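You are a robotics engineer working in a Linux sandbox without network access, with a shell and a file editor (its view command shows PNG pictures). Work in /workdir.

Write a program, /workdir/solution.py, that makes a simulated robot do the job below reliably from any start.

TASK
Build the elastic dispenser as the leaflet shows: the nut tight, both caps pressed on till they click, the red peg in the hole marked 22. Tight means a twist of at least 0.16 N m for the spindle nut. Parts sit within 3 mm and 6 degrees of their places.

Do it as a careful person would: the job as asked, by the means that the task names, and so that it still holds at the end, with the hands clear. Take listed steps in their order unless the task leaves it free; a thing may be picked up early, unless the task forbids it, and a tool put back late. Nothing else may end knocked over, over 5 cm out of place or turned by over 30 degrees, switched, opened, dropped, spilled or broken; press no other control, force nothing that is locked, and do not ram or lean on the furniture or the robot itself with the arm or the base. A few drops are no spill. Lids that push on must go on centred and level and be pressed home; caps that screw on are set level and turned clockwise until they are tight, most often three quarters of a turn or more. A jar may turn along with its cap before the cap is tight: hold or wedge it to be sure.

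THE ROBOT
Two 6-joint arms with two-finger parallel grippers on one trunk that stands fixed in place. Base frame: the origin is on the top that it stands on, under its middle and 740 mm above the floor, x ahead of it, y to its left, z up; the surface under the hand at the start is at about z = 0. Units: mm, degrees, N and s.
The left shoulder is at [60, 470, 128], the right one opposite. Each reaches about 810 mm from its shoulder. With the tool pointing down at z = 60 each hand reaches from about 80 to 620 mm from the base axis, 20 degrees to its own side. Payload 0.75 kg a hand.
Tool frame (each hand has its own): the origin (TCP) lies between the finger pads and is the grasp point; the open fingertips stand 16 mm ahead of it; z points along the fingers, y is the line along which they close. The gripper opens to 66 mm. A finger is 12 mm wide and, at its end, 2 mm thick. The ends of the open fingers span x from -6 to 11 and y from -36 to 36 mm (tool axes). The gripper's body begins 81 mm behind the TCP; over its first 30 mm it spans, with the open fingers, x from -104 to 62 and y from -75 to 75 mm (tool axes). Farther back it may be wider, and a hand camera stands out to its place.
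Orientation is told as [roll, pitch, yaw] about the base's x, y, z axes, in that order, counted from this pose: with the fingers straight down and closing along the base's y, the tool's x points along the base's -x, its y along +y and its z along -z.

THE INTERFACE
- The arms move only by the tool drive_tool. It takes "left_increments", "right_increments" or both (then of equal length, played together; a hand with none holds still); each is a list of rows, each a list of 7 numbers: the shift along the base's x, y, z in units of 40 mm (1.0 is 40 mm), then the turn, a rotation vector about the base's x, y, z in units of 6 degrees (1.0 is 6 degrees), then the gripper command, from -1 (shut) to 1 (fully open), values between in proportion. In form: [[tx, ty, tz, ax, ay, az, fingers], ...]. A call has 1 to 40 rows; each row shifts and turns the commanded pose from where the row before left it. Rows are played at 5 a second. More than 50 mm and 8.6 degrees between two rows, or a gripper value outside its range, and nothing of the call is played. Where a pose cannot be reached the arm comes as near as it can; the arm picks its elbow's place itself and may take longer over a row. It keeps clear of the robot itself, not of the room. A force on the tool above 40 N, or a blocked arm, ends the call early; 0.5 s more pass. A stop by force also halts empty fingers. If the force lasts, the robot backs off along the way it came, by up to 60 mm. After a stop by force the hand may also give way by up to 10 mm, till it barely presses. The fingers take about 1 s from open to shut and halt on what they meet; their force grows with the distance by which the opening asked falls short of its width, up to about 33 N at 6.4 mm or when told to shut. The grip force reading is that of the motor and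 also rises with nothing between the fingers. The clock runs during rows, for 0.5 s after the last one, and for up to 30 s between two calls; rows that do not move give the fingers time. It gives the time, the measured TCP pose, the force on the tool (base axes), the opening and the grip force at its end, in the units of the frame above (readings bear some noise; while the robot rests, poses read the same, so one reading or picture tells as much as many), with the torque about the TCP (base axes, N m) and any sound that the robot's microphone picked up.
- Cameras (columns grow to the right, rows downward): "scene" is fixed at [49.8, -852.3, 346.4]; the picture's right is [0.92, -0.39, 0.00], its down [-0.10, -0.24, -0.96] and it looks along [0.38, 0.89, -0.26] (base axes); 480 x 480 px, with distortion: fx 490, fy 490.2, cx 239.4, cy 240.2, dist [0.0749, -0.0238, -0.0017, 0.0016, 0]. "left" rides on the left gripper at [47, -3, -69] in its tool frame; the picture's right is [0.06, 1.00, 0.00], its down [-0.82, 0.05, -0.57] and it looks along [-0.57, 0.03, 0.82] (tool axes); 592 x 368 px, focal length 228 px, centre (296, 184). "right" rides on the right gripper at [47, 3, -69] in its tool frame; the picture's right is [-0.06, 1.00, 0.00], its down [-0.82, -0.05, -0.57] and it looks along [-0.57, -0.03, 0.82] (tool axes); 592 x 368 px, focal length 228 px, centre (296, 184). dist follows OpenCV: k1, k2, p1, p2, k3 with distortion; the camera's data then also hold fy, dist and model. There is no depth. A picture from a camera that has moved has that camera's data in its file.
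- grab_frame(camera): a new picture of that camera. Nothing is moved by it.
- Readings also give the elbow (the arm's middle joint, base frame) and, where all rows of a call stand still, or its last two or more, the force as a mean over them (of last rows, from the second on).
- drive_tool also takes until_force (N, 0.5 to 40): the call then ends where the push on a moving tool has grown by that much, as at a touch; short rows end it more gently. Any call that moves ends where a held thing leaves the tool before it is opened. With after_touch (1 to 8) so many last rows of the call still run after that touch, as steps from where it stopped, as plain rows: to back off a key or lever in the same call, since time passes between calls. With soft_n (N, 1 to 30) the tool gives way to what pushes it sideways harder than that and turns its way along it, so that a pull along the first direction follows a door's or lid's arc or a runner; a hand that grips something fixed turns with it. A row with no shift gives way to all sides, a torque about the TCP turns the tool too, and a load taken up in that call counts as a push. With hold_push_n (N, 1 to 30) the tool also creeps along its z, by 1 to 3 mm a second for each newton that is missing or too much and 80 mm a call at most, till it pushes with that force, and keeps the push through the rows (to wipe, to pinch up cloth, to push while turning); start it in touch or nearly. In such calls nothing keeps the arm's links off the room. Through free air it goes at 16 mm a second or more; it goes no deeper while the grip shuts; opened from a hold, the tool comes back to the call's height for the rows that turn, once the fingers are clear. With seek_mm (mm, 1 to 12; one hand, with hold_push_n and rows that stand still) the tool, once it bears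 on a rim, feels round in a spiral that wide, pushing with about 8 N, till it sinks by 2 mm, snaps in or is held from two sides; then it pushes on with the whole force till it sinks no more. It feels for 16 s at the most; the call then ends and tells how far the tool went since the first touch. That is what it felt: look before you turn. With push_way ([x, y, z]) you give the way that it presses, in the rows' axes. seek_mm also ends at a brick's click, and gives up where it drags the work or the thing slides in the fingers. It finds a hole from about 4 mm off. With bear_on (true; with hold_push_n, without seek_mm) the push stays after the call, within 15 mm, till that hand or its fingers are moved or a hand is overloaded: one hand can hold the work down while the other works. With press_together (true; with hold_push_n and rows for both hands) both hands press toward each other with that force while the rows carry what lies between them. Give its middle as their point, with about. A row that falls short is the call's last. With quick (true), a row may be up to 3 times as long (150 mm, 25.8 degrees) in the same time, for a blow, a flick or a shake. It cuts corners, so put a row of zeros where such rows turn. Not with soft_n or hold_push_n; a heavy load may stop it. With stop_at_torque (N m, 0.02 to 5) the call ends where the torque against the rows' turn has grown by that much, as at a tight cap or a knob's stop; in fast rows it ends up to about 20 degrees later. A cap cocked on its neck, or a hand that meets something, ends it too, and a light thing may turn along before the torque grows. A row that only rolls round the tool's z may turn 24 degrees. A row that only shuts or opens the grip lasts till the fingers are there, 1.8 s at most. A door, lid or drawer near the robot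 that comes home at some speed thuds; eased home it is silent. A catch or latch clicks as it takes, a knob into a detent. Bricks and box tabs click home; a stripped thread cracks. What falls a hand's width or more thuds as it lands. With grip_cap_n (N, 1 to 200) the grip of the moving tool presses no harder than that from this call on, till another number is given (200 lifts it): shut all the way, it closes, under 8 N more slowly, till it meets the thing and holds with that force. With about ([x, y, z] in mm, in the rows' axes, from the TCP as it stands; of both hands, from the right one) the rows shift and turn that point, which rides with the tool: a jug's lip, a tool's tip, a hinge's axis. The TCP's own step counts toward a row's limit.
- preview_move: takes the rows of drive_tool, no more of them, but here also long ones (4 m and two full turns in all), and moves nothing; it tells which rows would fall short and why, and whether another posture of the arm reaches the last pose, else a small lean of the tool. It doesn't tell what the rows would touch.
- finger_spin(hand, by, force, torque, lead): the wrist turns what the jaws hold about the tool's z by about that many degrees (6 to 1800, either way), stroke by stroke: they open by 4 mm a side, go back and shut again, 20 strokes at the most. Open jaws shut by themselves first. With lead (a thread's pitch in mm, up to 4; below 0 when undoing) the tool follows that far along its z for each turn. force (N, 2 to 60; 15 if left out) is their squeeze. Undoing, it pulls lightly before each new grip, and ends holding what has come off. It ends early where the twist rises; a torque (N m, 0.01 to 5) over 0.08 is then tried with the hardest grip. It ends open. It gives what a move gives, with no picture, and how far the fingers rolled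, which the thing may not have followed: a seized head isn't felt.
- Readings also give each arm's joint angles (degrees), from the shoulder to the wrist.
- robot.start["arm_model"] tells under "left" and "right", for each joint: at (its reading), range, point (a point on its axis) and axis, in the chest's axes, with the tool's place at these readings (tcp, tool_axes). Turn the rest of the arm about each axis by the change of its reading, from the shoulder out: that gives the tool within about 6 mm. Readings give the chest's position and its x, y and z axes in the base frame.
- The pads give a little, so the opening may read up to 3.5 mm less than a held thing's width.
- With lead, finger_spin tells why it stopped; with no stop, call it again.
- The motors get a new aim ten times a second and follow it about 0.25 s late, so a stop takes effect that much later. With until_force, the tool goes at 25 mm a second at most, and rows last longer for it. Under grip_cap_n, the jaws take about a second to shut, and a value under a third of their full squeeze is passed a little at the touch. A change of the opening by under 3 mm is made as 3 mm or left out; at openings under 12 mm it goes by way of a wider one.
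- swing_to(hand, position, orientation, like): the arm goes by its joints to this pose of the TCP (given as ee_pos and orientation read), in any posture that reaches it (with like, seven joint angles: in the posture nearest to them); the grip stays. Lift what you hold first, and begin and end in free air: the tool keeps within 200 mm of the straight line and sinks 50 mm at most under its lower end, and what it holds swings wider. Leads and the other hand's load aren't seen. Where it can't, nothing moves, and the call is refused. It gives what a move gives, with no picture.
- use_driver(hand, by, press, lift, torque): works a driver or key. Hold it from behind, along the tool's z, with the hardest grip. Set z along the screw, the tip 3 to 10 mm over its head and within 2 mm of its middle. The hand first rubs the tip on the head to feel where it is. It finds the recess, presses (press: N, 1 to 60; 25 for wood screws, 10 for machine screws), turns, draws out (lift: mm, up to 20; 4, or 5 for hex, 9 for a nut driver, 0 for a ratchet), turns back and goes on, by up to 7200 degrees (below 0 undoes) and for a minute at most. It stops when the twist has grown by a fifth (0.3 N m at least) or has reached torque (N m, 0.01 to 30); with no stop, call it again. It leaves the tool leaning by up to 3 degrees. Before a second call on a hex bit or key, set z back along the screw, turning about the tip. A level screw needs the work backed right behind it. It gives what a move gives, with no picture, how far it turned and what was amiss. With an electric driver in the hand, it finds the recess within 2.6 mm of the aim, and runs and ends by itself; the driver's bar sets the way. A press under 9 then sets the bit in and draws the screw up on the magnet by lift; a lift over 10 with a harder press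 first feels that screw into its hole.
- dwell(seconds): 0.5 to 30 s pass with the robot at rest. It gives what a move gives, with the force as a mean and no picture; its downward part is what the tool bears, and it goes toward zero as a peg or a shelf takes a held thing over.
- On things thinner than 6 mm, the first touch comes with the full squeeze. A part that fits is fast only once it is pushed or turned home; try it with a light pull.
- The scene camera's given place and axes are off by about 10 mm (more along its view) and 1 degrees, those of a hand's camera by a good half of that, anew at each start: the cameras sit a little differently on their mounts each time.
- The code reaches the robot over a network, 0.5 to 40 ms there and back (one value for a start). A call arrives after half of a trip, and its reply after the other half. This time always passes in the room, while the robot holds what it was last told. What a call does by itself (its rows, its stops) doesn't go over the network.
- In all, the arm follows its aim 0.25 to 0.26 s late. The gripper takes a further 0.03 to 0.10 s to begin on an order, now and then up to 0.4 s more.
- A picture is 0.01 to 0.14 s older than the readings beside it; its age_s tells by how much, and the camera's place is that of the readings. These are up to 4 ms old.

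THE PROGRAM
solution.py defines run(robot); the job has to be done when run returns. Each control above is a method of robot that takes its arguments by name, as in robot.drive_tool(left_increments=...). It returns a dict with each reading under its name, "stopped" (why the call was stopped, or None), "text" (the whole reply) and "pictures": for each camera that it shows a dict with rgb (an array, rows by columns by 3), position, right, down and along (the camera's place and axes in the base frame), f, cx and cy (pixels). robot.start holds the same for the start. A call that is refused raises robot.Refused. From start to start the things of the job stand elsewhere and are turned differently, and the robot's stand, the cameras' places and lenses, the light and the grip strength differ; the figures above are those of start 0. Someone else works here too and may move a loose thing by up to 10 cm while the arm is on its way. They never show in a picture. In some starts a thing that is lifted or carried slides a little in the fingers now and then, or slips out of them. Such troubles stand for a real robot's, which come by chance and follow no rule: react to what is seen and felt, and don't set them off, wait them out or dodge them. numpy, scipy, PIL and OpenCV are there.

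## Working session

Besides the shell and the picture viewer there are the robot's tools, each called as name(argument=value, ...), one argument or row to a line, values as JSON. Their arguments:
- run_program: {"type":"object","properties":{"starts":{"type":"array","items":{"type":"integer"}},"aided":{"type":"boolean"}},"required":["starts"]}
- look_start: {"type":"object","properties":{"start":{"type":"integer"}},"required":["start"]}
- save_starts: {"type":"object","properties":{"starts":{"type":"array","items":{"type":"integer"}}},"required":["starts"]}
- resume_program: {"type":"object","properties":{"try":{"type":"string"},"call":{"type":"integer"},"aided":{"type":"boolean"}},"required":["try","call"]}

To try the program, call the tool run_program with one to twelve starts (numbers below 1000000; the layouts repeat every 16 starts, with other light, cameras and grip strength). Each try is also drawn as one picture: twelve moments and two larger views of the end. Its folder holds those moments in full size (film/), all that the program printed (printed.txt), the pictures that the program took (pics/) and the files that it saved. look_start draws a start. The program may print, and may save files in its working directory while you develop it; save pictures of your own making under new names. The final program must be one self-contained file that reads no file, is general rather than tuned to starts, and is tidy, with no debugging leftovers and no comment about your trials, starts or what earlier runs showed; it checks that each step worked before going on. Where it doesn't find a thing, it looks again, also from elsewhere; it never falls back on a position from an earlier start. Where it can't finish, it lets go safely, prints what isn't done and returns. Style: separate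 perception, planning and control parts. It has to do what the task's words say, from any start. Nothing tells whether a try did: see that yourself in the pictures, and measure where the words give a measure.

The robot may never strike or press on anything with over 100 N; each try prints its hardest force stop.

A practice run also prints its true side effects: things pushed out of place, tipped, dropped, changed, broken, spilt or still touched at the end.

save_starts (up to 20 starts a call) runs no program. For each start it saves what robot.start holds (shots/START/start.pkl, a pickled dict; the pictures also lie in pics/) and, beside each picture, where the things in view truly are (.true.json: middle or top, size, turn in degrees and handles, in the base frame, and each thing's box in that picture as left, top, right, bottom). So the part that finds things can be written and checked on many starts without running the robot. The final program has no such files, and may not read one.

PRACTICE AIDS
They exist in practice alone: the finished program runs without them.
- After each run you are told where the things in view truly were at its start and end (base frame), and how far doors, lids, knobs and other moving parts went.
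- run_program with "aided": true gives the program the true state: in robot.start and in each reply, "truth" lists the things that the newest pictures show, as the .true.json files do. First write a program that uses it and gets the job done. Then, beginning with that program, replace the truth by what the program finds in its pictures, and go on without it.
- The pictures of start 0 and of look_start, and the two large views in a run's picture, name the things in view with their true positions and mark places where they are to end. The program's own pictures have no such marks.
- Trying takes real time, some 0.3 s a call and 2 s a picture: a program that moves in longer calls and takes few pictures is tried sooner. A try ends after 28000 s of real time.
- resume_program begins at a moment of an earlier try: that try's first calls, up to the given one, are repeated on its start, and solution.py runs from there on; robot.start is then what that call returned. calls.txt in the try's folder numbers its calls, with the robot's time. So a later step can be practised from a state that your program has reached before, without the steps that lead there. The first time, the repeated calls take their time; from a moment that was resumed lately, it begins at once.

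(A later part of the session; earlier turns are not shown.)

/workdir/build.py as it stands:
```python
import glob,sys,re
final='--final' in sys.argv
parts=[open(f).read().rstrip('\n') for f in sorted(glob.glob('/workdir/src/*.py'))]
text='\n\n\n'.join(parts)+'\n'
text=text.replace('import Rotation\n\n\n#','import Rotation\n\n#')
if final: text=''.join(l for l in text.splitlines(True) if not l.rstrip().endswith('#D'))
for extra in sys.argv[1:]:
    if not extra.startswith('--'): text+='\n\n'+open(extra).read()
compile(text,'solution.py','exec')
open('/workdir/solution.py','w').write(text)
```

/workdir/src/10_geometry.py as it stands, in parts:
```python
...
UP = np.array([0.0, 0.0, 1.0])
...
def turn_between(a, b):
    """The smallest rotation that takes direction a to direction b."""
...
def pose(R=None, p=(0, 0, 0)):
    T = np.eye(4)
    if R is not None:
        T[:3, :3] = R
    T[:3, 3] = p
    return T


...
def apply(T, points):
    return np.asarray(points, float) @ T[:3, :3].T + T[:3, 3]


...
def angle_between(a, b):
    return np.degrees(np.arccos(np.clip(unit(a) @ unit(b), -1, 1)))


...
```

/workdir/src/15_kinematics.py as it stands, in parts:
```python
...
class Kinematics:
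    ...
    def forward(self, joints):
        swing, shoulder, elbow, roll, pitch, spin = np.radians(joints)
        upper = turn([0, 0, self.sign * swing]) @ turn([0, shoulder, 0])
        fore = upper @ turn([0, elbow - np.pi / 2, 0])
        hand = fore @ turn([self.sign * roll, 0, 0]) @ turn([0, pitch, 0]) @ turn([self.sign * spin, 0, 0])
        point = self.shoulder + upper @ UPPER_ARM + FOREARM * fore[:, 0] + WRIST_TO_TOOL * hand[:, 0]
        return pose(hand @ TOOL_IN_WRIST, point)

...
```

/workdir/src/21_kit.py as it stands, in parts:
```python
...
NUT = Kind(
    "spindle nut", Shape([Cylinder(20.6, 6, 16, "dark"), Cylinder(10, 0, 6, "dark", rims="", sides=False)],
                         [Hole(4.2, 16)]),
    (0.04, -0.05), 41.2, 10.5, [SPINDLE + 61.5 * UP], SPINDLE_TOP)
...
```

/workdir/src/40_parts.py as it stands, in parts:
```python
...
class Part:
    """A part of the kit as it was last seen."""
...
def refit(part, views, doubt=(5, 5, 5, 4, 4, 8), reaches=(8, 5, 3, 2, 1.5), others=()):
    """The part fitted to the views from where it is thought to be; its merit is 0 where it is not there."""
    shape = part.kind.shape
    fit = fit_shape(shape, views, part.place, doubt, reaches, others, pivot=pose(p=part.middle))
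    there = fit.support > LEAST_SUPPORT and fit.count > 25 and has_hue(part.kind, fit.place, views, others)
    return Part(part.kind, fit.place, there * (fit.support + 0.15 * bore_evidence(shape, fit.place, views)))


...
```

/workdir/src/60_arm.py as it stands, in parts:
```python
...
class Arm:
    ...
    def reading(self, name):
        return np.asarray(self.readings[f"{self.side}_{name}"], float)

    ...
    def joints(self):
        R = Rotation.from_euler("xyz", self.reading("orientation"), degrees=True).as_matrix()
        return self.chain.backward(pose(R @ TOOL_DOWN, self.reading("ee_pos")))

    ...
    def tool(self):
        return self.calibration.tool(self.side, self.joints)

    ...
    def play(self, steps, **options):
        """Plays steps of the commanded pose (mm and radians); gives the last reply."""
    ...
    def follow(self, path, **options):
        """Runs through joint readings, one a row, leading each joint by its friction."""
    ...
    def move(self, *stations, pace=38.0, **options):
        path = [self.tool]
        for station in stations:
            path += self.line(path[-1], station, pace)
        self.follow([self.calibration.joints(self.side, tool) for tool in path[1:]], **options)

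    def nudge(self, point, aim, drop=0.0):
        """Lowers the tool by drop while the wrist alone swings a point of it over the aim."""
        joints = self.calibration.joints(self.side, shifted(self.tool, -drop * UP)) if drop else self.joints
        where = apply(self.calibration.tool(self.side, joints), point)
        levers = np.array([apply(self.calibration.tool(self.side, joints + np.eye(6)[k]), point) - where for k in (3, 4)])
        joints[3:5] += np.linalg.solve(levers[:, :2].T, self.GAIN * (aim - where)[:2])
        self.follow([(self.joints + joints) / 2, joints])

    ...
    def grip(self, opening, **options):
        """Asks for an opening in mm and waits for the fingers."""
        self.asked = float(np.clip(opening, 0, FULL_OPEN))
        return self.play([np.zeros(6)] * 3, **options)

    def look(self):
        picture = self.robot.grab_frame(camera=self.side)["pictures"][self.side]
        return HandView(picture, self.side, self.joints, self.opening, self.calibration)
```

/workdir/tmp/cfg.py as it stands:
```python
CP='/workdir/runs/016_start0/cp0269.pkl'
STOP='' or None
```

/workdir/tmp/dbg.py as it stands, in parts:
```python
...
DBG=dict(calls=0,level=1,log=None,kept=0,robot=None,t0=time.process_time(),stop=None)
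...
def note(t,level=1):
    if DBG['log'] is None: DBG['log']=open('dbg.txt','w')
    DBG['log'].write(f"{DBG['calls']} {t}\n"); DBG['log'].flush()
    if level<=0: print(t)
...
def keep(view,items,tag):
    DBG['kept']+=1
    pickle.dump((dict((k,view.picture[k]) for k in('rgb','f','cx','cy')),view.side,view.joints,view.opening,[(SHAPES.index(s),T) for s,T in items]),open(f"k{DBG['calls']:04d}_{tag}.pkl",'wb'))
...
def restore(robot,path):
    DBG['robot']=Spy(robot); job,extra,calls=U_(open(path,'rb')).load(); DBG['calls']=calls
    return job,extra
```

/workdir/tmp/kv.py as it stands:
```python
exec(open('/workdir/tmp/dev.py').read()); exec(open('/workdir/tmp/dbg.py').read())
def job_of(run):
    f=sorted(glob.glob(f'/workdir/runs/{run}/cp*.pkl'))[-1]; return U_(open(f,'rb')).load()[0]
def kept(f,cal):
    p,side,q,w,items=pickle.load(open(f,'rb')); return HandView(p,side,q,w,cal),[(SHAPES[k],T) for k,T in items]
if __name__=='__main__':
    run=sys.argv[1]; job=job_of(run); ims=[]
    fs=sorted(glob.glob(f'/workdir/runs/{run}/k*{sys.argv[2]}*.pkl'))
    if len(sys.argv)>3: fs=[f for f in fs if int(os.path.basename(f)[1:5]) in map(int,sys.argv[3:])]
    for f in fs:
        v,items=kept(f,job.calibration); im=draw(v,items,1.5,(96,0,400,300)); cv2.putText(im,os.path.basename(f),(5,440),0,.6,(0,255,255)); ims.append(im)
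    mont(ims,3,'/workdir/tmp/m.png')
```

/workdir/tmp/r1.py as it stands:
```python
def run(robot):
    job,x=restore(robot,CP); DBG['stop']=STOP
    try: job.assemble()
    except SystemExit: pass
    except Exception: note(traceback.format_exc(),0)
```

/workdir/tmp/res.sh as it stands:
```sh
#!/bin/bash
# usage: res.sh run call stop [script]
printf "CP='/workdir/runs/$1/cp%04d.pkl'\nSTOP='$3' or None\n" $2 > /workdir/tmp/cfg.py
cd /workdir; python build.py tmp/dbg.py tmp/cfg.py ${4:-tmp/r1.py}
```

```bash
cd /workdir; cat runs/018_start0/dbg.txt
```

```text
270 relax [ 1.5 -2.2  6.4] q6 -2 F[ 0.7 -2.1 16.5] T[0.09, 0.03, 0.0] w37.8 | 
271 relax [ 1.4 -2.2  6.5] q6 -2 F[ 2.  -2.5  5.8] T[-0.09, -0.21, 0.04] w37.8 | 
272 relax [ 1.4 -2.1  6.4] q6 -2 F[-0.2 -1.5  4.7] T[-0.07, -0.24, 0.06] w37.8 | 
273 relax [ 1.3 -2.1  6.4] q6 -2 F[ 1.2 -0.6  4.2] T[-0.09, -0.26, 0.04] w37.8 | 
274 relax [ 1.3 -2.   6.5] q6 -2 F[ 0.3 -1.1  2.3] T[-0.09, -0.22, 0.04] w37.8 | 
275 open [ 0.3 -0.7  3.2] q6 -2 F[-0.8  0.2  0.8] T[0.01, 0.02, -0.01] w51.8 | 
276 [([354.0, 21.0, 49.0], -90.0, 0), ([372.0, 111.0, 52.0], 88.0, 0), ([372.0, 111.0, 90.0], 153.0, 0)]
277 back [-0.8  2.8  0.1] q6 146 F[-0.7  0.8 -0.4] T[0.04, 0.01, 0.0] w51.8 | 
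279 trim [ 0.  -0.1 -0.4] q6 147 F[-0.6  1.2 -0.3] T[0.03, 0.03, -0.01] w51.8 | 
280 shut [-0.7 -0.3  0.1] q6 147 F[-2.9  2.8 -0.3] T[-0.05, -0.05, 0.0] w38.2 | 
281 turn [-3.5  1.1 -1. ] q6 47 F[-3.2  5.4  0.2] T[0.12, -0.13, 0.1] w36.5 | 
282 turn [-1.8  1.4 -3.7] q6 -54 F[-4.7  5.4 -0.6] T[-0.09, -1.01, 0.15] w35.2 | 
283 turn [-2.7  1.5 -3.9] q6 -154 F[-2.8  1.6  0.5] T[0.58, -0.63, 0.19] w35.0 | 
284 open [-3.6  0.1 -3.9] q6 -155 F[-0.2  1.7 -0.9] T[0.08, -0.02, 0.07] w52.0 | 
285 [([354.0, 21.0, 49.0], -90.0, 0), ([372.0, 111.0, 52.0], -11.0, 0), ([372.0, 111.0, 89.0], -134.0, 0)]
286 back [-4.1 -0.4 -2.2] q6 -160 F[-3.   2.5 -0.4] T[-0.04, -0.06, 0.03] w52.0 | 
288 trim [ 0.4 -0.5 -2.5] q6 -160 F[0.5 0.2 0. ] T[0.01, 0.05, 0.01] w52.0 | 
289 shut [ 0.8 -0.2 -2.4] q6 -160 F[-2.4  2.5 -0.5] T[-0.03, -0.04, 0.05] w36.3 | 
290 turn [-0.1 -0.7 -3.4] q6 -175 F[-1.3 -0.7  0.3] T[0.2, -0.23, 0.06] w35.8 | 
291 turn [-0.1 -0.7 -3.4] q6 -175 F[ 0.3 -0.6  1.3] T[0.17, -0.06, 0.07] w35.8 | 
292 turn [-0.1 -0.7 -3.5] q6 -175 F[-1.4  1.2  0.5] T[-0.06, 0.0, 0.03] w35.8 | 
293 open [ 0.1 -1.2 -3.5] q6 -175 F[-0.7 -0.5  0.5] T[0.03, 0.0, 0.02] w51.8 | 
294 [([354.0, 21.0, 49.0], -90.0, 0), ([372.0, 111.0, 52.0], -11.0, 0), ([372.0, 111.0, 89.0], -151.0, 0)]
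295 back [ 0.2 -1.5 -3.4] q6 -175 F[ 1.  -0.7 -0.1] T[0.07, -0.01, 0.02] w51.8 | 
297 trim [-0.6 -0.2 -3.2] q6 -175 F[-0.4  0.   0.6] T[-0.02, 0.03, -0.03] w51.8 | 
298 shut [-0.5 -0.3 -3.3] q6 -175 F[-2.   1.9  0.5] T[-0.08, 0.05, -0.02] w36.0 | 
299 turn [-0.5 -0.3 -3.3] q6 -175 F[-2.3  2.1  0. ] T[-0.1, 0.08, 0.03] w36.0 | 
300 turn [-0.5 -0.3 -3.3] q6 -175 F[-0.8 -0.1  0.2] T[-0.1, 0.19, 0.06] w35.8 | 
301 turn [-0.5 -0.4 -3.3] q6 -175 F[-0.2  3.3 -0.3] T[-0.2, 0.26, 0.0] w35.8 | 
302 open [-1.2 -1.  -3.1] q6 -175 F[-0.6 -0.5  0.2] T[0.01, 0.04, -0.01] w51.8 | 
303 [([354.0, 21.0, 49.0], -90.0, 0), ([372.0, 111.0, 52.0], -11.0, 0), ([372.0, 111.0, 89.0], -151.0, 0)]
304 back [-1.9 -2.  -3.3] q6 -175 F[-0.6  1.3 -1. ] T[-0.02, 0.02, 0.02] w51.8 | 
306 trim [-0.7 -0.5 -3.2] q6 -175 F[ 0.3  0.2 -0.4] T[-0.02, 0.01, 0.03] w51.8 | 
307 shut [-0.8  0.3 -3.2] q6 -175 F[ 0.9  0.3 -0.3] T[0.0, 0.06, 0.03] w36.2 | 
308 turn [-0.8  0.3 -3.2] q6 -175 F[ 1.5 -0.7  1.8] T[-0.14, 0.25, 0.07] w36.2 | 
309 turn [-0.8  0.3 -3.2] q6 -175 F[ 1.5 -1.   1.6] T[-0.09, 0.15, 0.02] w36.2 | 
310 turn [-0.6  0.2 -3.3] q6 -175 F[ 1.9 -1.7  2.4] T[-0.14, 0.3, 0.09] w36.2 | 
311 open [-2.2 -1.9 -3.7] q6 -175 F[ 1.6 -2.4  0.8] T[0.02, 0.03, -0.04] w52.2 | 
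312 [([354.0, 21.0, 49.0], -90.0, 0), ([372.0, 111.0, 52.0], -11.0, 0), ([372.0, 111.0, 89.0], -152.0, 0)]
313 back [-1.8 -2.  -4.2] q6 -175 F[ 1.4 -2.  -0.1] T[0.01, 0.07, 0.01] w52.2 | 
315 trim [ 0.1 -0.7 -4. ] q6 -175 F[-0.3  1.  -0.2] T[0.0, 0.03, 0.0] w52.2 | 
316 shut [ 0.7 -0.3 -3.8] q6 -175 F[ 0.1  0.3 -0.4] T[0.11, -0.08, 0.02] w35.8 | 
317 turn [ 0.7 -0.3 -3.9] q6 -175 F[-1.7  1.5 -0.3] T[-0.09, 0.05, 0.02] w35.8 | 
318 turn [ 0.7 -0.3 -3.9] q6 -175 F[-0.2  0.4 -0.3] T[-0.02, 0.07, 0.0] w35.8 | 
319 turn [ 0.8 -0.3 -3.9] q6 -175 F[0.  2.8 0.3] T[-0.08, 0.03, 0.01] w35.8 | 
320 open [-1.6 -4.1 -4.4] q6 -175 F[ 1.  -0.8  0. ] T[0.01, 0.01, 0.01] w51.8 | 
321 [([354.0, 21.0, 49.0], -90.0, 0), ([372.0, 111.0, 52.0], -11.0, 0), ([372.0, 111.0, 89.0], -152.0, 0)]
322 back [-1.7 -4.1 -4.4] q6 -175 F[ 1.3 -2.4  0.9] T[0.04, 0.05, 0.01] w51.8 | 
324 trim [-0.4 -0.1 -4.8] q6 -175 F[ 1.9 -1.5 -0.2] T[0.0, -0.01, 0.01] w51.8 | 
325 shut [ 0.5  0.7 -4.3] q6 -175 F[ 0.4 -0.9  0.5] T[-0.14, 0.06, 0.05] w35.2 | 
326 turn [ 0.5  0.7 -4.3] q6 -175 F[1.7 0.2 0. ] T[-0.11, -0.02, 0.08] w35.0 | 
327 turn [ 0.5  0.6 -4.4] q6 -175 F[ 2.3 -2.2  1. ] T[-0.09, 0.07, 0.02] w35.0 | 
328 turn [ 0.4  0.6 -4.4] q6 -175 F[ 1.7 -2.1  0.5] T[-0.05, 0.06, 0.03] w35.0 | 
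329 open [-1.7 -1.3 -4.1] q6 -175 F[ 1.1 -1.1  0.5] T[-0.03, -0.04, 0.03] w52.2 | 
330 [([354.0, 21.0, 49.0], -90.0, 0), ([372.0, 111.0, 52.0], -5.0, 0), ([372.0, 111.0, 89.0], -156.0, 0)]
```

```bash
cd /workdir; cat > tmp/n1.py <<'E'
def brief(a,r,tag,foot=None,aim=None):
    note(f"{tag} {(apply(a.tool,foot)-aim).round(1)} q6 {a.joints[5]:.0f} F{a.reading('contact_force')} T{np.round(a.reading('wrist_torque'),2).tolist()} w{a.opening} | "+' / '.join(l for l in r['text'].splitlines() if not l.startswith(('left','right','chest','clock')))[:300],1)
def roll(a,deg,drop=0,**o):
    n=int(np.ceil(abs(deg)/20)); z=a.chain.forward(a.joints)[:3,2]
    return a.play([np.r_[0,0,-drop/n,z*np.radians(deg/n)]]*n,**o)
def run(robot):
    job,x=restore(robot,CP); a=job.arms[x['side']]; foot=x['held'][:3,3]*(0,0,1); aim=x['aim']
    nut=Part(NUT,pose(p=aim+8.5*UP))
    def truth(nut):
        v=a.look(); g=DBG['robot'].truth
        seen=refit(nut,[v],(2,2,2,.3,.3,.3)); keep(v,[(NUT.shape,seen.place)],'nut')
        note(f"{(seen.place[:3,3]-aim).round(1)} m{seen.merit:.2f} "+str([ (t['centre'],t['yaw']) for t in g if t['name'] in('spindle nut','dispenser base','reel turntable')]))
        return seen
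    for k in range(2):
        F=a.reading('contact_force')-(0,0,3)
        r=a.play([np.r_[F*.25,0,0,0]]*2)
    r=a.grip(54)
    for stroke in range(12):
        r=roll(a,-150-a.chain.sign*a.joints[5]); 
        nut=truth(nut)
        for k in range(2): a.nudge(foot,nut.place[:3,3],apply(a.tool,foot)[2]-nut.place[2,3])
        r=a.grip(0,grip_cap_n=200); brief(a,r,'shut',foot,nut.place[:3,3])
        r=roll(a,300,0.5,stop_at_torque=0.25); brief(a,r,'turn',foot,nut.place[:3,3])
        stop=r['stopped']
        r=a.grip(54)
        if stop: break
    truth(nut)
E
tmp/res.sh 016_start0 269 "" tmp/n1.py
```

```text
(no output)
```

resume_program(
  try="016_start0",
  call=269,
  aided=true,
)

```text
start 0: the program ran to its end; ended at 565 s after 53 calls; force stops 0; side effects: none; picture: runs/019_start0/film.png
truly, at the start (base frame, mm): dispenser base middle [354.0, 21.0, 49.0], turned -90.0 degrees; brake washer middle [494.0, 156.0, 23.0], turned -90.0 degrees; reel turntable middle [203.0, 261.0, 33.0], turned 77.0 degrees; elastic roll middle [498.0, 324.0, 29.0], turned -114.0 degrees; reel cover middle [456.0, -335.0, 22.0], turned 14.0 degrees; guide roller middle [486.0, -175.0, 24.0], turned -4.0 degrees; guide roller middle [426.0, 208.0, 24.0], turned -87.0 degrees; guide roller middle [478.0, -132.0, 24.0], turned -94.0 degrees; bridge plate middle [255.0, -233.0, 27.0], turned -90.0 degrees; length peg middle [529.0, 70.0, 30.0], turned -141.0 degrees; spindle nut middle [378.0, -206.0, 20.0], turned -179.0 degrees; pin cap middle [312.0, -338.0, 21.0], turned 111.0 degrees; pin cap middle [320.0, -242.0, 21.0], turned -32.0 degrees; dispenser kit board middle [479.0, 21.0, 14.0], turned -90.0 degrees; red scrunchie middle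 [360.0, 464.0, 14.0], its own corners [[337.0, 480.0, 14.0], [340.0, 444.0, 13.0], [384.0, 446.0, 13.0], [383.0, 480.0, 14.0]], 71% lying open; dispenser leaflet middle [662.0, 20.0, 145.0], turned -90.0 degrees
truly, at the end (base frame, mm): dispenser base middle [354.0, 21.0, 49.0], turned -90.0 degrees; reel turntable middle [372.0, 111.0, 52.0], turned 54.0 degrees; elastic roll middle [372.0, 110.0, 53.0], turned 179.0 degrees; reel cover middle [372.0, 109.0, 59.0], turned -20.0 degrees; guide roller middle [486.0, -175.0, 24.0], turned -4.0 degrees; guide roller middle [478.0, -132.0, 24.0], turned -94.0 degrees; bridge plate middle [255.0, -233.0, 27.0], turned -90.0 degrees; length peg middle [529.0, 70.0, 30.0], turned -141.0 degrees; spindle nut middle [372.0, 111.0, 83.0], turned -142.0 degrees; pin cap middle [312.0, -338.0, 21.0], turned 111.0 degrees; pin cap middle [320.0, -242.0, 21.0], turned -32.0 degrees; dispenser kit board middle [479.0, 21.0, 14.0], turned -90.0 degrees; teal scrunchie middle [235.0, -408.0, 14.0], its own corners [[222.0, -383.0, 15.0], [211.0, -425.0, 13.0], [255.0, -428.0, 13.0], [248.0, -382.0, 14.0]], 71% lying open; brown hair claw middle [235.0, -492.0, 19.0], turned -82.0 degrees; small dish middle [235.0, -450.0, 5.0], turned -90.0 degrees; dispenser leaflet middle [662.0, 20.0, 145.0], turned -90.0 degrees
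```

```bash
cd /workdir; cat runs/019_start0/dbg.txt
```

```text
274 [-0.2 -0.5  8.4] m0.86 [([354.0, 21.0, 49.0], -90.0), ([372.0, 111.0, 52.0], 88.0), ([372.0, 111.0, 90.0], 153.0)]
277 shut [-0.4  1.  -0.4] q6 150 F[-0.4 -0.5 -0.2] T[-0.09, -0.06, 0.02] w40.5 | 
278 turn [ 2.2 -0.5 -1.2] q6 -149 F[ 4.2 -5.2  5.6] T[0.22, -0.03, 0.08] w38.2 | 
281 [-0.3 -0.7  7.5] m0.90 [([354.0, 21.0, 49.0], -90.0), ([372.0, 111.0, 52.0], 88.0), ([372.0, 111.0, 89.0], -136.0)]
284 shut [0.3 0.1 1.4] q6 149 F[0.1 0.3 1.2] T[-0.06, -0.02, -0.03] w39.7 | 
285 turn [ 2.1  0.4 -1.1] q6 -150 F[ 0.9 -2.6  2.9] T[0.27, -0.16, 0.04] w38.1 | 
288 [-0.1 -0.6  6.4] m0.87 [([354.0, 21.0, 49.0], -90.0), ([372.0, 111.0, 52.0], 88.0), ([372.0, 111.0, 88.0], -84.0)]
291 shut [-0.8  1.4 -1. ] q6 149 F[ 0.8 -0.9  2.8] T[-0.01, 0.08, -0.03] w40.8 | 
292 turn [-0.3  1.1 -2.8] q6 -149 F[ 2.2 -2.7  3.8] T[0.46, -0.28, 0.06] w40.0 | 
295 [ 0.1 -0.8  5.3] m0.91 [([354.0, 21.0, 49.0], -90.0), ([372.0, 111.0, 52.0], 88.0), ([372.0, 111.0, 87.0], -29.0)]
298 shut [-0.9 -0.3  2.2] q6 149 F[-1.2 -0.6  5.9] T[-0.03, 0.13, -0.02] w40.2 | 
299 turn [ 1.9  0.4 -2.6] q6 -150 F[ 2.  -4.6  5.7] T[0.24, 0.01, 0.08] w37.9 | 
302 [ 0.  -0.9  4.6] m0.83 [([354.0, 21.0, 49.0], -90.0), ([372.0, 111.0, 52.0], 88.0), ([372.0, 111.0, 86.0], 47.0)]
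305 shut [-0.4  0.3  1.3] q6 149 F[0.  0.9 3. ] T[0.11, -0.14, 0.0] w40.3 | 
306 turn [ 1.6  0.6 -3.1] q6 -150 F[ 1.6 -3.9  0.6] T[0.36, -0.13, 0.06] w37.9 | 
309 [ 0.  -0.9  3.5] m0.84 [([354.0, 21.0, 49.0], -90.0), ([372.0, 111.0, 52.0], 88.0), ([372.0, 111.0, 85.0], 95.0)]
312 shut [-0.4 -0.5  2. ] q6 149 F[ 0.5 -1.6  5.7] T[0.08, -0.12, 0.03] w40.6 | 
313 turn [ 1.9  0.6 -3.1] q6 -150 F[ 2.8 -4.9  3.9] T[0.31, -0.15, 0.05] w38.1 | 
316 [-0.1 -0.9  2.1] m0.87 [([354.0, 21.0, 49.0], -90.0), ([372.0, 111.0, 52.0], 88.0), ([372.0, 111.0, 84.0], 141.0)]
319 shut [-1.   0.8  0. ] q6 149 F[-1.8  0.9 -0.6] T[0.01, -0.41, 0.03] w41.0 | 
320    !drive_tool stopped in row 15 (left hand): the torque grew by the amount asked; the commanded pose is now the measured one []
320 turn [ 1.2  3.2 -5. ] q6 -119 F[-0.6  0.8  2.7] T[-0.5, -0.13, -0.3] w37.6 | stopped in row 15 (left hand): the torque grew by the amount asked; the commanded pose is now the measured one
322 [ 0.2 -0.4  1. ] m0.83 [([354.0, 21.0, 49.0], -90.0), ([372.0, 111.0, 52.0], 54.0), ([372.0, 111.0, 83.0], -142.0)]
```

```bash
cd /workdir; python - <<'E'
s=open('tmp/n1.py').read()
s=s.replace('''        r=roll(a,300,0.5,stop_at_torque=0.25); brief(a,r,'turn',foot,nut.place[:3,3])
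        stop=r['stopped']
''','''        stop=False
        if stroke<6: r=roll(a,300,0.5)
        else:
            r=roll(a,120,0.2)
            for k in range(22):
                r=roll(a,8); note(f"q6 {a.joints[5]:.1f} Tz {a.reading('wrist_torque')[2]} w {a.opening}")
                if a.reading('wrist_torque')[2]>.36: break
            stop=True
            r=a.grip(54); brief(a,r,'open',foot,nut.place[:3,3]); truth(nut)
            r=roll(a,-90); r=a.grip(0); brief(a,r,'shut',foot,nut.place[:3,3])
            for k in range(4):
                r=roll(a,2); note(f"q6 {a.joints[5]:.1f} Tz {a.reading('wrist_torque')[2]} w {a.opening}")
''').replace("r=a.grip(0,grip_cap_n=200); brief(a,r,'shut',foot,nut.place[:3,3])","r=a.grip(0,grip_cap_n=200)")
open('tmp/n1.py','w').write(s)
E
tmp/res.sh 016_start0 269 "" tmp/n1.py
```

```text
(no output)
```

resume_program(
  try="016_start0",
  call=269,
  aided=true,
)

```text
start 0: the program ran to its end; ended at 588 s after 83 calls; force stops 0; side effects: none; picture: runs/020_start0/film.png
truly, at the start (base frame, mm): dispenser base middle [354.0, 21.0, 49.0], turned -90.0 degrees; brake washer middle [494.0, 156.0, 23.0], turned -90.0 degrees; reel turntable middle [203.0, 261.0, 33.0], turned 77.0 degrees; elastic roll middle [498.0, 324.0, 29.0], turned -114.0 degrees; reel cover middle [456.0, -335.0, 22.0], turned 14.0 degrees; guide roller middle [486.0, -175.0, 24.0], turned -4.0 degrees; guide roller middle [426.0, 208.0, 24.0], turned -87.0 degrees; guide roller middle [478.0, -132.0, 24.0], turned -94.0 degrees; bridge plate middle [255.0, -233.0, 27.0], turned -90.0 degrees; length peg middle [529.0, 70.0, 30.0], turned -141.0 degrees; spindle nut middle [378.0, -206.0, 20.0], turned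 -179.0 degrees; pin cap middle [312.0, -338.0, 21.0], turned 111.0 degrees; pin cap middle [320.0, -242.0, 21.0], turned -32.0 degrees; dispenser kit board middle [479.0, 21.0, 14.0], turned -90.0 degrees; red scrunchie middle [360.0, 464.0, 14.0], its own corners [[337.0, 480.0, 14.0], [340.0, 444.0, 13.0], [384.0, 446.0, 13.0], [383.0, 480.0, 14.0]], 71% lying open; dispenser leaflet middle [662.0, 20.0, 145.0], turned -90.0 degrees
truly, at the end (base frame, mm): dispenser base middle [350.0, 23.0, 49.0], turned -89.0 degrees; reel turntable middle [366.0, 113.0, 52.0], turned 89.0 degrees; elastic roll middle [366.0, 113.0, 53.0], turned -142.0 degrees; reel cover middle [365.0, 113.0, 59.0], turned 18.0 degrees; guide roller middle [486.0, -175.0, 24.0], turned -4.0 degrees; guide roller middle [478.0, -132.0, 24.0], turned -94.0 degrees; bridge plate middle [255.0, -233.0, 27.0], turned -90.0 degrees; length peg middle [529.0, 70.0, 30.0], turned -141.0 degrees; spindle nut middle [366.0, 113.0, 83.0], turned -172.0 degrees; pin cap middle [312.0, -338.0, 21.0], turned 111.0 degrees; pin cap middle [320.0, -242.0, 21.0], turned -32.0 degrees; dispenser kit board middle [479.0, 21.0, 14.0], turned -90.0 degrees; teal scrunchie middle [235.0, -408.0, 14.0], its own corners [[222.0, -383.0, 15.0], [211.0, -425.0, 13.0], [255.0, -428.0, 13.0], [248.0, -382.0, 14.0]], 71% lying open; brown hair claw middle [235.0, -492.0, 19.0], turned -82.0 degrees; small dish middle [235.0, -450.0, 5.0], turned -90.0 degrees; dispenser leaflet middle [662.0, 20.0, 145.0], turned -90.0 degrees
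```

```bash
cd /workdir; tail -n +7 runs/020_start0/dbg.txt | tr '\n' ';'; cat runs/020_start0/printed.txt | head
```

```text
316 [-3.4  0.4  2. ] m0.81 [([352.0, 22.0, 49.0], -89.0), ([369.0, 112.0, 52.0], 89.0), ([369.0, 112.0, 84.0], 93.0)];321 q6 21.1 Tz 0.05 w 38.9;322 q6 13.0 Tz 0.08 w 38.2;323 q6 5.1 Tz 0.06 w 38.1;324 q6 -2.6 Tz 0.08 w 37.9;325 q6 -10.7 Tz 0.02 w 38.1;326 q6 -19.0 Tz 0.01 w 38.1;327 q6 -26.9 Tz 0.04 w 38.2;328 q6 -34.9 Tz 0.07 w 38.2;329    !drive_tool stopped in row 1 (left hand): the held thing left the tool; the commanded pose is now the measured one [];329 q6 -43.8 Tz -0.02 w 0.0;330 q6 -51.3 Tz 0.01 w 0.0;331 q6 -59.4 Tz 0.01 w 0.0;332 q6 -67.5 Tz 0.0 w 0.0;333 q6 -75.6 Tz 0.03 w 0.0;334 q6 -83.5 Tz 0.03 w 0.0;335 q6 -91.6 Tz 0.02 w 0.0;336 q6 -99.5 Tz 0.07 w 0.0;337 q6 -107.6 Tz 0.08 w 0.0;338 q6 -115.5 Tz 0.02 w 0.0;339 q6 -123.7 Tz 0.08 w 0.0;340 q6 -131.7 Tz 0.05 w 0.0;341 q6 -139.8 Tz 0.03 w 0.0;342 q6 -147.8 Tz 0.05 w 0.0;343 open [10.6  7.2 17.2] q6 -148 F[-0.2 -0.2  0.6] T[0.04, -0.01, 0.03] w53.9 | ;344 [-5.5  1.   0.9] m0.93 [([350.0, 23.0, 49.0], -89.0), ([366.0, 113.0, 52.0], 89.0), ([366.0, 113.0, 83.0], -158.0)];346 shut [ 9.4  8.3 15.3] q6 -58 F[-2.2  1.6 -0.9] T[-0.01, -0.05, -0.05] w0.0 | ;347 q6 -59.7 Tz 0.04 w 0.0;348 q6 -61.6 Tz 0.03 w 0.0;349 q6 -63.9 Tz 0.04 w 0.0;350 q6 -65.7 Tz 0.03 w 0.0;352 [-5.5  1.1  1.1] m0.75 [([350.0, 23.0, 49.0], -89.0), ([366.0, 113.0, 52.0], 89.0), ([366.0, 113.0, 83.0], -172.0)];
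```

```bash
cd /workdir; export OMP_NUM_THREADS=1 OPENBLAS_NUM_THREADS=1; head -7 runs/020_start0/dbg.txt; cp runs/016_start0/cp0269.pkl runs/020_start0/; python tmp/kv.py 020_start0 nut 274 295 309 316 344 352
```

```text
274 [-0.2 -0.5  8.4] m0.86 [([354.0, 21.0, 49.0], -90.0), ([372.0, 111.0, 52.0], 88.0), ([372.0, 111.0, 90.0], 153.0)]
281 [-3.5  0.6  7.2] m0.88 [([351.0, 22.0, 49.0], -89.0), ([368.0, 112.0, 52.0], 89.0), ([368.0, 112.0, 89.0], -133.0)]
288 [-4.   0.7  6.3] m0.90 [([351.0, 22.0, 49.0], -89.0), ([368.0, 112.0, 52.0], 89.0), ([368.0, 112.0, 88.0], -86.0)]
295 [-3.9  0.7  5.1] m0.87 [([351.0, 22.0, 49.0], -89.0), ([368.0, 112.0, 52.0], 89.0), ([368.0, 112.0, 87.0], -39.0)]
302 [-3.9  1.   4. ] m0.88 [([351.0, 22.0, 49.0], -89.0), ([368.0, 112.0, 52.0], 89.0), ([368.0, 112.0, 86.0], 5.0)]
309 [-3.8  0.6  2.9] m0.86 [([351.0, 22.0, 49.0], -89.0), ([368.0, 112.0, 52.0], 89.0), ([368.0, 112.0, 85.0], 48.0)]
316 [-3.4  0.4  2. ] m0.81 [([352.0, 22.0, 49.0], -89.0), ([369.0, 112.0, 52.0], 89.0), ([369.0, 112.0, 84.0], 93.0)]
```

View /workdir/tmp/m.png

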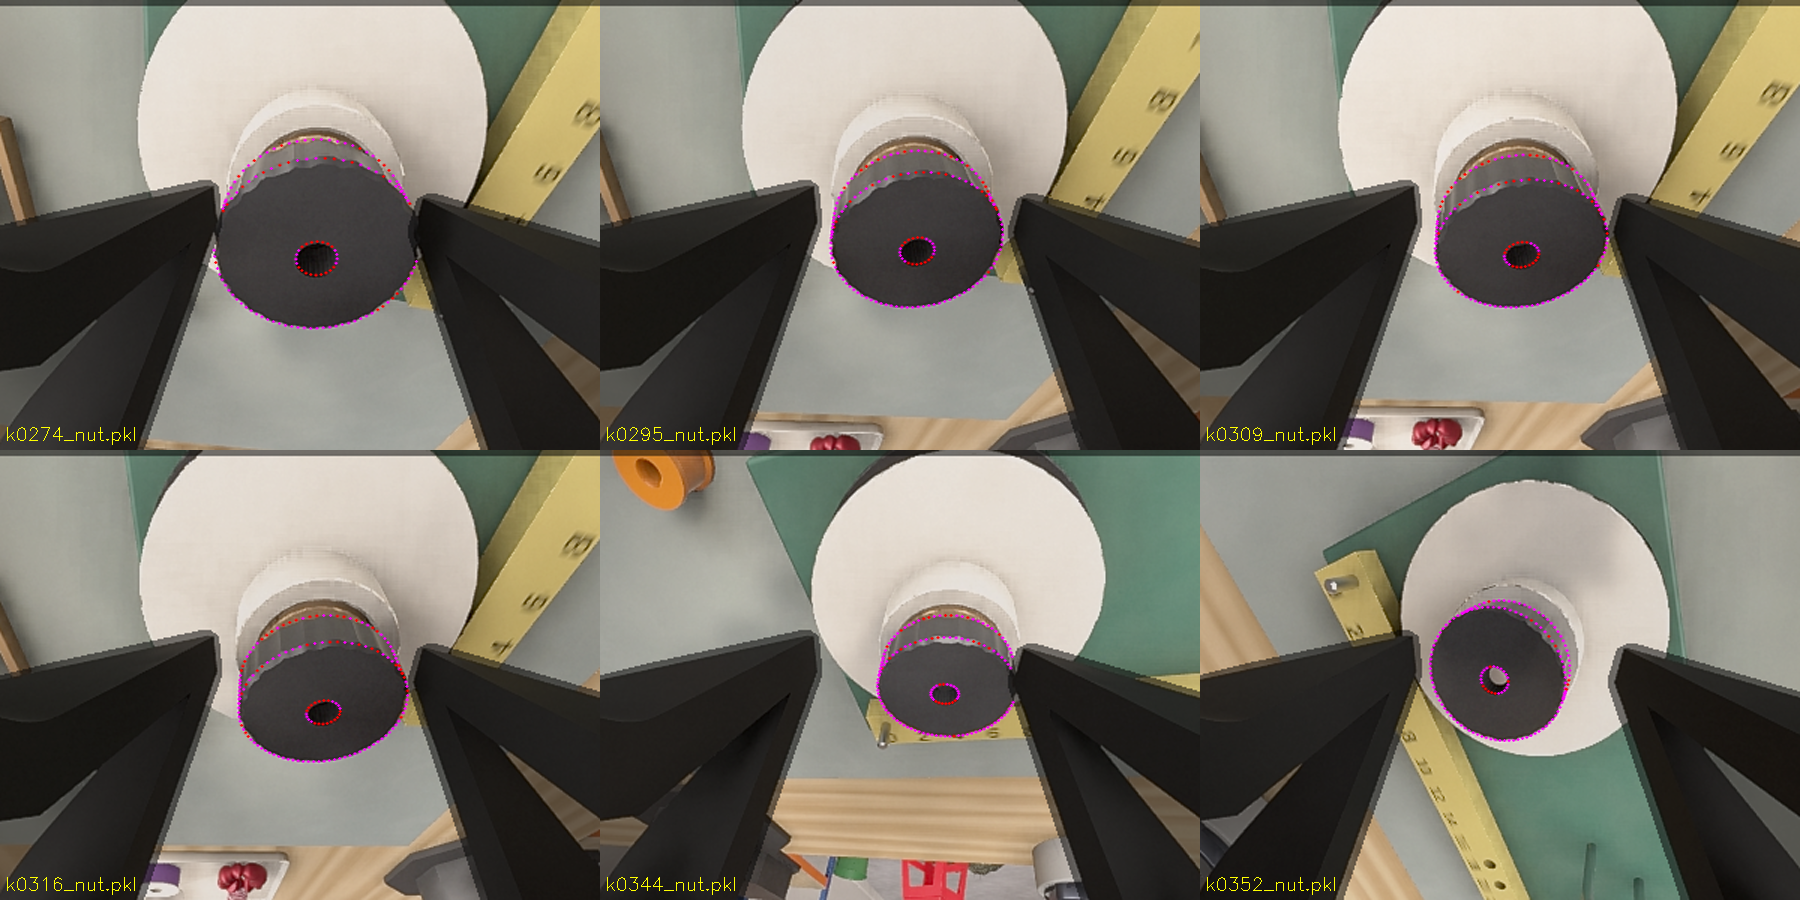

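```bash
cd /workdir; cat > tmp/n1.py <<'E'
def brief(a,tag,foot=None,aim=None):
    note(f"{tag} {(apply(a.tool,foot)-aim).round(1)} lean {angle_between(a.tool[:3,2],-UP):.1f} q6 {a.joints[5]:.0f} F{a.reading('contact_force')} T{np.round(a.reading('wrist_torque'),2).tolist()} w{a.opening}",1)
def roll(a,deg,**o):
    n=int(np.ceil(abs(deg)/20)); q=a.joints
    a.follow([q+np.eye(6)[5]*a.chain.sign*deg*(k+1)/n for k in range(n)],**o)
def run(robot):
    job,x=restore(robot,CP); a=job.arms[x['side']]; foot=np.array([0.5,0,19.5]); aim=x['aim']
    nut=Part(NUT,pose(p=aim+8.5*UP))
    def truth(nut):
        v=a.look(); g=DBG['robot'].truth
        seen=refit(nut,[v],(2,2,2,.3,.3,.3)); keep(v,[(NUT.shape,seen.place)],'nut')
        note(f"{(seen.place[:3,3]-aim).round(1)} m{seen.merit:.2f} "+str([ (t['centre'],t['yaw']) for t in g if t['name'] in('dispenser base','spindle nut')]))
        return seen
    def square():
        R=turn_between(a.tool[:3,2],-UP)@a.tool[:3,:3]; a.move(pose(R,nut.place[:3,3]-R@foot),pace=4)
    for k in range(2):
        F=a.reading('contact_force')-(0,0,3)
        r=a.play([np.r_[F*.25,0,0,0]]*2)
    r=a.grip(56)
    for stroke in range(12):
        roll(a,-140-a.chain.sign*a.joints[5]); brief(a,'back',foot,nut.place[:3,3])
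        nut=truth(nut); square(); a.nudge(foot,nut.place[:3,3])
        r=a.grip(0,grip_cap_n=200); brief(a,'shut',foot,nut.place[:3,3])
        stop=False
        if stroke<6: roll(a,300); brief(a,'turn',foot,nut.place[:3,3])
        else:
            roll(a,150)
            for k in range(18):
                roll(a,8); note(f"q6 {a.joints[5]:.1f} Tz {a.reading('wrist_torque')[2]} w {a.opening}")
                if a.reading('wrist_torque')[2]>.36: break
            stop=True
            r=a.grip(56); brief(a,'open',foot,nut.place[:3,3]); truth(nut)
            roll(a,-90); square(); r=a.grip(0); brief(a,'shut',foot,nut.place[:3,3])
            for k in range(4):
                roll(a,2); note(f"q6 {a.joints[5]:.1f} Tz {a.reading('wrist_torque')[2]} w {a.opening}")
        r=a.grip(56)
        if stop: break
    truth(nut)
E
tmp/res.sh 016_start0 269 "" tmp/n1.py
```

```text
(no output)
```

resume_program(
  try="016_start0",
  call=269,
  aided=true,
)

```text
start 0: the program ran to its end; ended at 586 s after 80 calls; force stops 0; side effects: none; picture: runs/021_start0/film.png
truly, at the start (base frame, mm): dispenser base middle [354.0, 21.0, 49.0], turned -90.0 degrees; brake washer middle [494.0, 156.0, 23.0], turned -90.0 degrees; reel turntable middle [203.0, 261.0, 33.0], turned 77.0 degrees; elastic roll middle [498.0, 324.0, 29.0], turned -114.0 degrees; reel cover middle [456.0, -335.0, 22.0], turned 14.0 degrees; guide roller middle [486.0, -175.0, 24.0], turned -4.0 degrees; guide roller middle [426.0, 208.0, 24.0], turned -87.0 degrees; guide roller middle [478.0, -132.0, 24.0], turned -94.0 degrees; bridge plate middle [255.0, -233.0, 27.0], turned -90.0 degrees; length peg middle [529.0, 70.0, 30.0], turned -141.0 degrees; spindle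 nut middle [378.0, -206.0, 20.0], turned -179.0 degrees; pin cap middle [312.0, -338.0, 21.0], turned 111.0 degrees; pin cap middle [320.0, -242.0, 21.0], turned -32.0 degrees; dispenser kit board middle [479.0, 21.0, 14.0], turned -90.0 degrees; red scrunchie middle [360.0, 464.0, 14.0], its own corners [[337.0, 480.0, 14.0], [340.0, 444.0, 13.0], [384.0, 446.0, 13.0], [383.0, 480.0, 14.0]], 71% lying open; dispenser leaflet middle [662.0, 20.0, 145.0], turned -90.0 degrees
truly, at the end (base frame, mm): dispenser base middle [352.0, 23.0, 49.0], turned -89.0 degrees; reel turntable middle [369.0, 113.0, 52.0], turned 89.0 degrees; elastic roll middle [368.0, 114.0, 53.0], turned -142.0 degrees; reel cover middle [367.0, 113.0, 59.0], turned 18.0 degrees; guide roller middle [486.0, -175.0, 24.0], turned -4.0 degrees; guide roller middle [478.0, -132.0, 24.0], turned -94.0 degrees; bridge plate middle [255.0, -233.0, 27.0], turned -90.0 degrees; length peg middle [529.0, 70.0, 30.0], turned -141.0 degrees; spindle nut middle [369.0, 113.0, 83.0], turned -143.0 degrees; pin cap middle [312.0, -338.0, 21.0], turned 111.0 degrees; pin cap middle [320.0, -242.0, 21.0], turned -32.0 degrees; dispenser kit board middle [479.0, 21.0, 14.0], turned -90.0 degrees; teal scrunchie middle [235.0, -408.0, 14.0], its own corners [[222.0, -383.0, 15.0], [211.0, -425.0, 13.0], [255.0, -428.0, 13.0], [248.0, -382.0, 14.0]], 71% lying open; brown hair claw middle [235.0, -492.0, 19.0], turned -82.0 degrees; small dish middle [235.0, -450.0, 5.0], turned -90.0 degrees; dispenser leaflet middle [662.0, 20.0, 145.0], turned -90.0 degrees
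```

```bash
cd /workdir; cat runs/021_start0/dbg.txt; cat runs/021_start0/printed.txt | head
```

```text
273 back [ -2.1   0.8 -15. ] lean 1.4 q6 140 F[ 1.2 -1.2 -0.1] T[0.02, 0.05, -0.02] w55.8
274 [-0.2 -0.6  8.5] m0.84 [([354.0, 21.0, 49.0], -90.0), ([372.0, 111.0, 90.0], 153.0)]
277 shut [-0.2 -0.4  5. ] lean 0.3 q6 140 F[-1.  -1.6 -1.3] T[-0.04, 0.03, -0.04] w38.4
278 turn [ 0.3 -0.2  4.2] lean 0.6 q6 -160 F[ 0.  -2.  -3.4] T[-0.01, -0.04, 0.07] w38.2
280 back [ 1.8 -3.  10.9] lean 1.3 q6 139 F[ 1.9 -1.9  0.7] T[0.04, -0.01, -0.01] w56.2
281 [-0.4 -0.4  7.1] m1.00 [([354.0, 21.0, 49.0], -90.0), ([372.0, 111.0, 89.0], -145.0)]
284 shut [ 0.2  2.6 -7. ] lean 0.3 q6 140 F[ 1.8 -0.4  4.4] T[0.02, 0.2, 0.0] w39.8
285 turn [-3.3  2.4 -8.3] lean 0.8 q6 -159 F[-3.   3.   2.2] T[0.17, -0.2, 0.04] w39.7
287 back [-3.4  1.7 -7.8] lean 0.8 q6 140 F[-2.3  2.1  0.1] T[-0.03, -0.01, -0.05] w55.7
288 [-1.3  0.7  6.1] m0.88 [([353.0, 22.0, 49.0], -90.0), ([371.0, 112.0, 88.0], -86.0)]
291 shut [-0.3 -0.3 -2.8] lean 0.9 q6 140 F[ 0.  -0.6 -0.2] T[0.1, -0.09, 0.05] w40.8
292 turn [-0.2 -0.1 -2.6] lean 1.4 q6 -160 F[-2.1 -1.2 -2.5] T[0.09, 0.02, 0.08] w40.6
294 back [ 3.9 -2.8  2. ] lean 1.8 q6 139 F[ 2.7 -3.3  0.1] T[0.04, 0.01, -0.01] w55.7
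295 [-1.3  0.4  5.3] m0.94 [([353.0, 22.0, 49.0], -90.0), ([371.0, 112.0, 87.0], -24.0)]
298 shut [-0.2  3.7 -7. ] lean 0.6 q6 141 F[-1.1  3.   1.7] T[0.08, -0.06, -0.01] w37.6
299 turn [-4.6  3.2 -8.4] lean 1.5 q6 -158 F[-5.1  5.4  7.1] T[0.09, -0.19, 0.07] w37.6
301 back [-4.6 -0.5 -8.1] lean 0.8 q6 140 F[-0.5 -0.1  0.8] T[0.0, 0.02, -0.01] w55.7
302 [-3.3  1.6  3.7] m0.87 [([352.0, 23.0, 49.0], -89.0), ([369.0, 113.0, 86.0], 39.0)]
305 shut [ 0.1  0.6 -0.3] lean 0.7 q6 139 F[ 0.5 -1.  -0.7] T[-0.05, -0.09, -0.03] w40.6
306 turn [-0.4  0.2 -0.5] lean 1.2 q6 -161 F[ 1.4 -2.8 -3. ] T[0.04, 0.02, 0.02] w40.5
308 back [ 1.9 -0.8  3.5] lean 1.6 q6 139 F[ 1.5 -2.5  0.8] T[0.02, 0.0, 0.0] w56.5
309 [-3.2  1.4  3. ] m0.98 [([352.0, 23.0, 49.0], -89.0), ([369.0, 113.0, 85.0], 98.0)]
312 shut [ 0.1  0.7 -6.8] lean 0.2 q6 141 F[1.4 1.  1.2] T[-0.07, -0.03, -0.01] w40.3
313 turn [-0.4  0.6 -8.2] lean 0.4 q6 -159 F[ 0.4  1.4 -0.3] T[-0.06, -0.05, 0.07] w40.3
315 back [-2.4  0.  -7.9] lean 0.3 q6 140 F[-0.9  0.5  1. ] T[0.03, -0.01, 0.0] w56.3
316 [-3.4  1.7  2.1] m0.89 [([352.0, 23.0, 49.0], -89.0), ([369.0, 113.0, 84.0], 158.0)]
319 shut [ 0.5 -0.6 -2. ] lean 0.4 q6 140 F[ 0.2 -1.   0. ] T[0.02, 0.05, -0.06] w37.8
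321 q6 -17.8 Tz 0.05 w 37.8
322 q6 -25.9 Tz 0.06 w 37.8
323 q6 -34.1 Tz 0.06 w 37.8
324 q6 -41.8 Tz 0.07 w 37.8
325 q6 -50.1 Tz 0.06 w 37.8
326 q6 -58.4 Tz 0.07 w 37.8
327 q6 -66.2 Tz 0.06 w 37.8
328 q6 -74.6 Tz 0.04 w 37.8
329 q6 -82.2 Tz 0.09 w 37.8
330 q6 -90.6 Tz 0.07 w 37.8
331 q6 -98.7 Tz 0.07 w 37.8
332 q6 -106.8 Tz 0.07 w 37.8
333 q6 -114.7 Tz 0.07 w 37.8
334 q6 -122.8 Tz 0.1 w 37.9
335 q6 -131.1 Tz 0.06 w 37.9
336 q6 -139.0 Tz 0.05 w 37.9
337 q6 -146.8 Tz 0.09 w 37.9
338 q6 -155.0 Tz 0.08 w 37.9
339 open [ 0.7 -0.6 -1.7] lean 2.2 q6 -155 F[ 0.5 -0.9 -1.6] T[-0.03, -0.08, 0.02] w55.8
340 [-3.4  1.8  0.9] m0.95 [([352.0, 23.0, 49.0], -89.0), ([369.0, 113.0, 83.0], -135.0)]
343 shut [ 1.1  2.1 -0.4] lean 0.4 q6 -64 F[-2.5  4.2  0.3] T[-0.19, 0.12, -0.08] w37.8
344 q6 -65.6 Tz 0.05 w 37.8
345 q6 -67.5 Tz 0.07 w 37.8
346 q6 -69.5 Tz 0.05 w 37.8
347 q6 -71.3 Tz 0.11 w 37.8
349 [-2.9  1.8  0.6] m0.76 [([352.0, 23.0, 49.0], -89.0), ([369.0, 113.0, 83.0], -143.0)]
```

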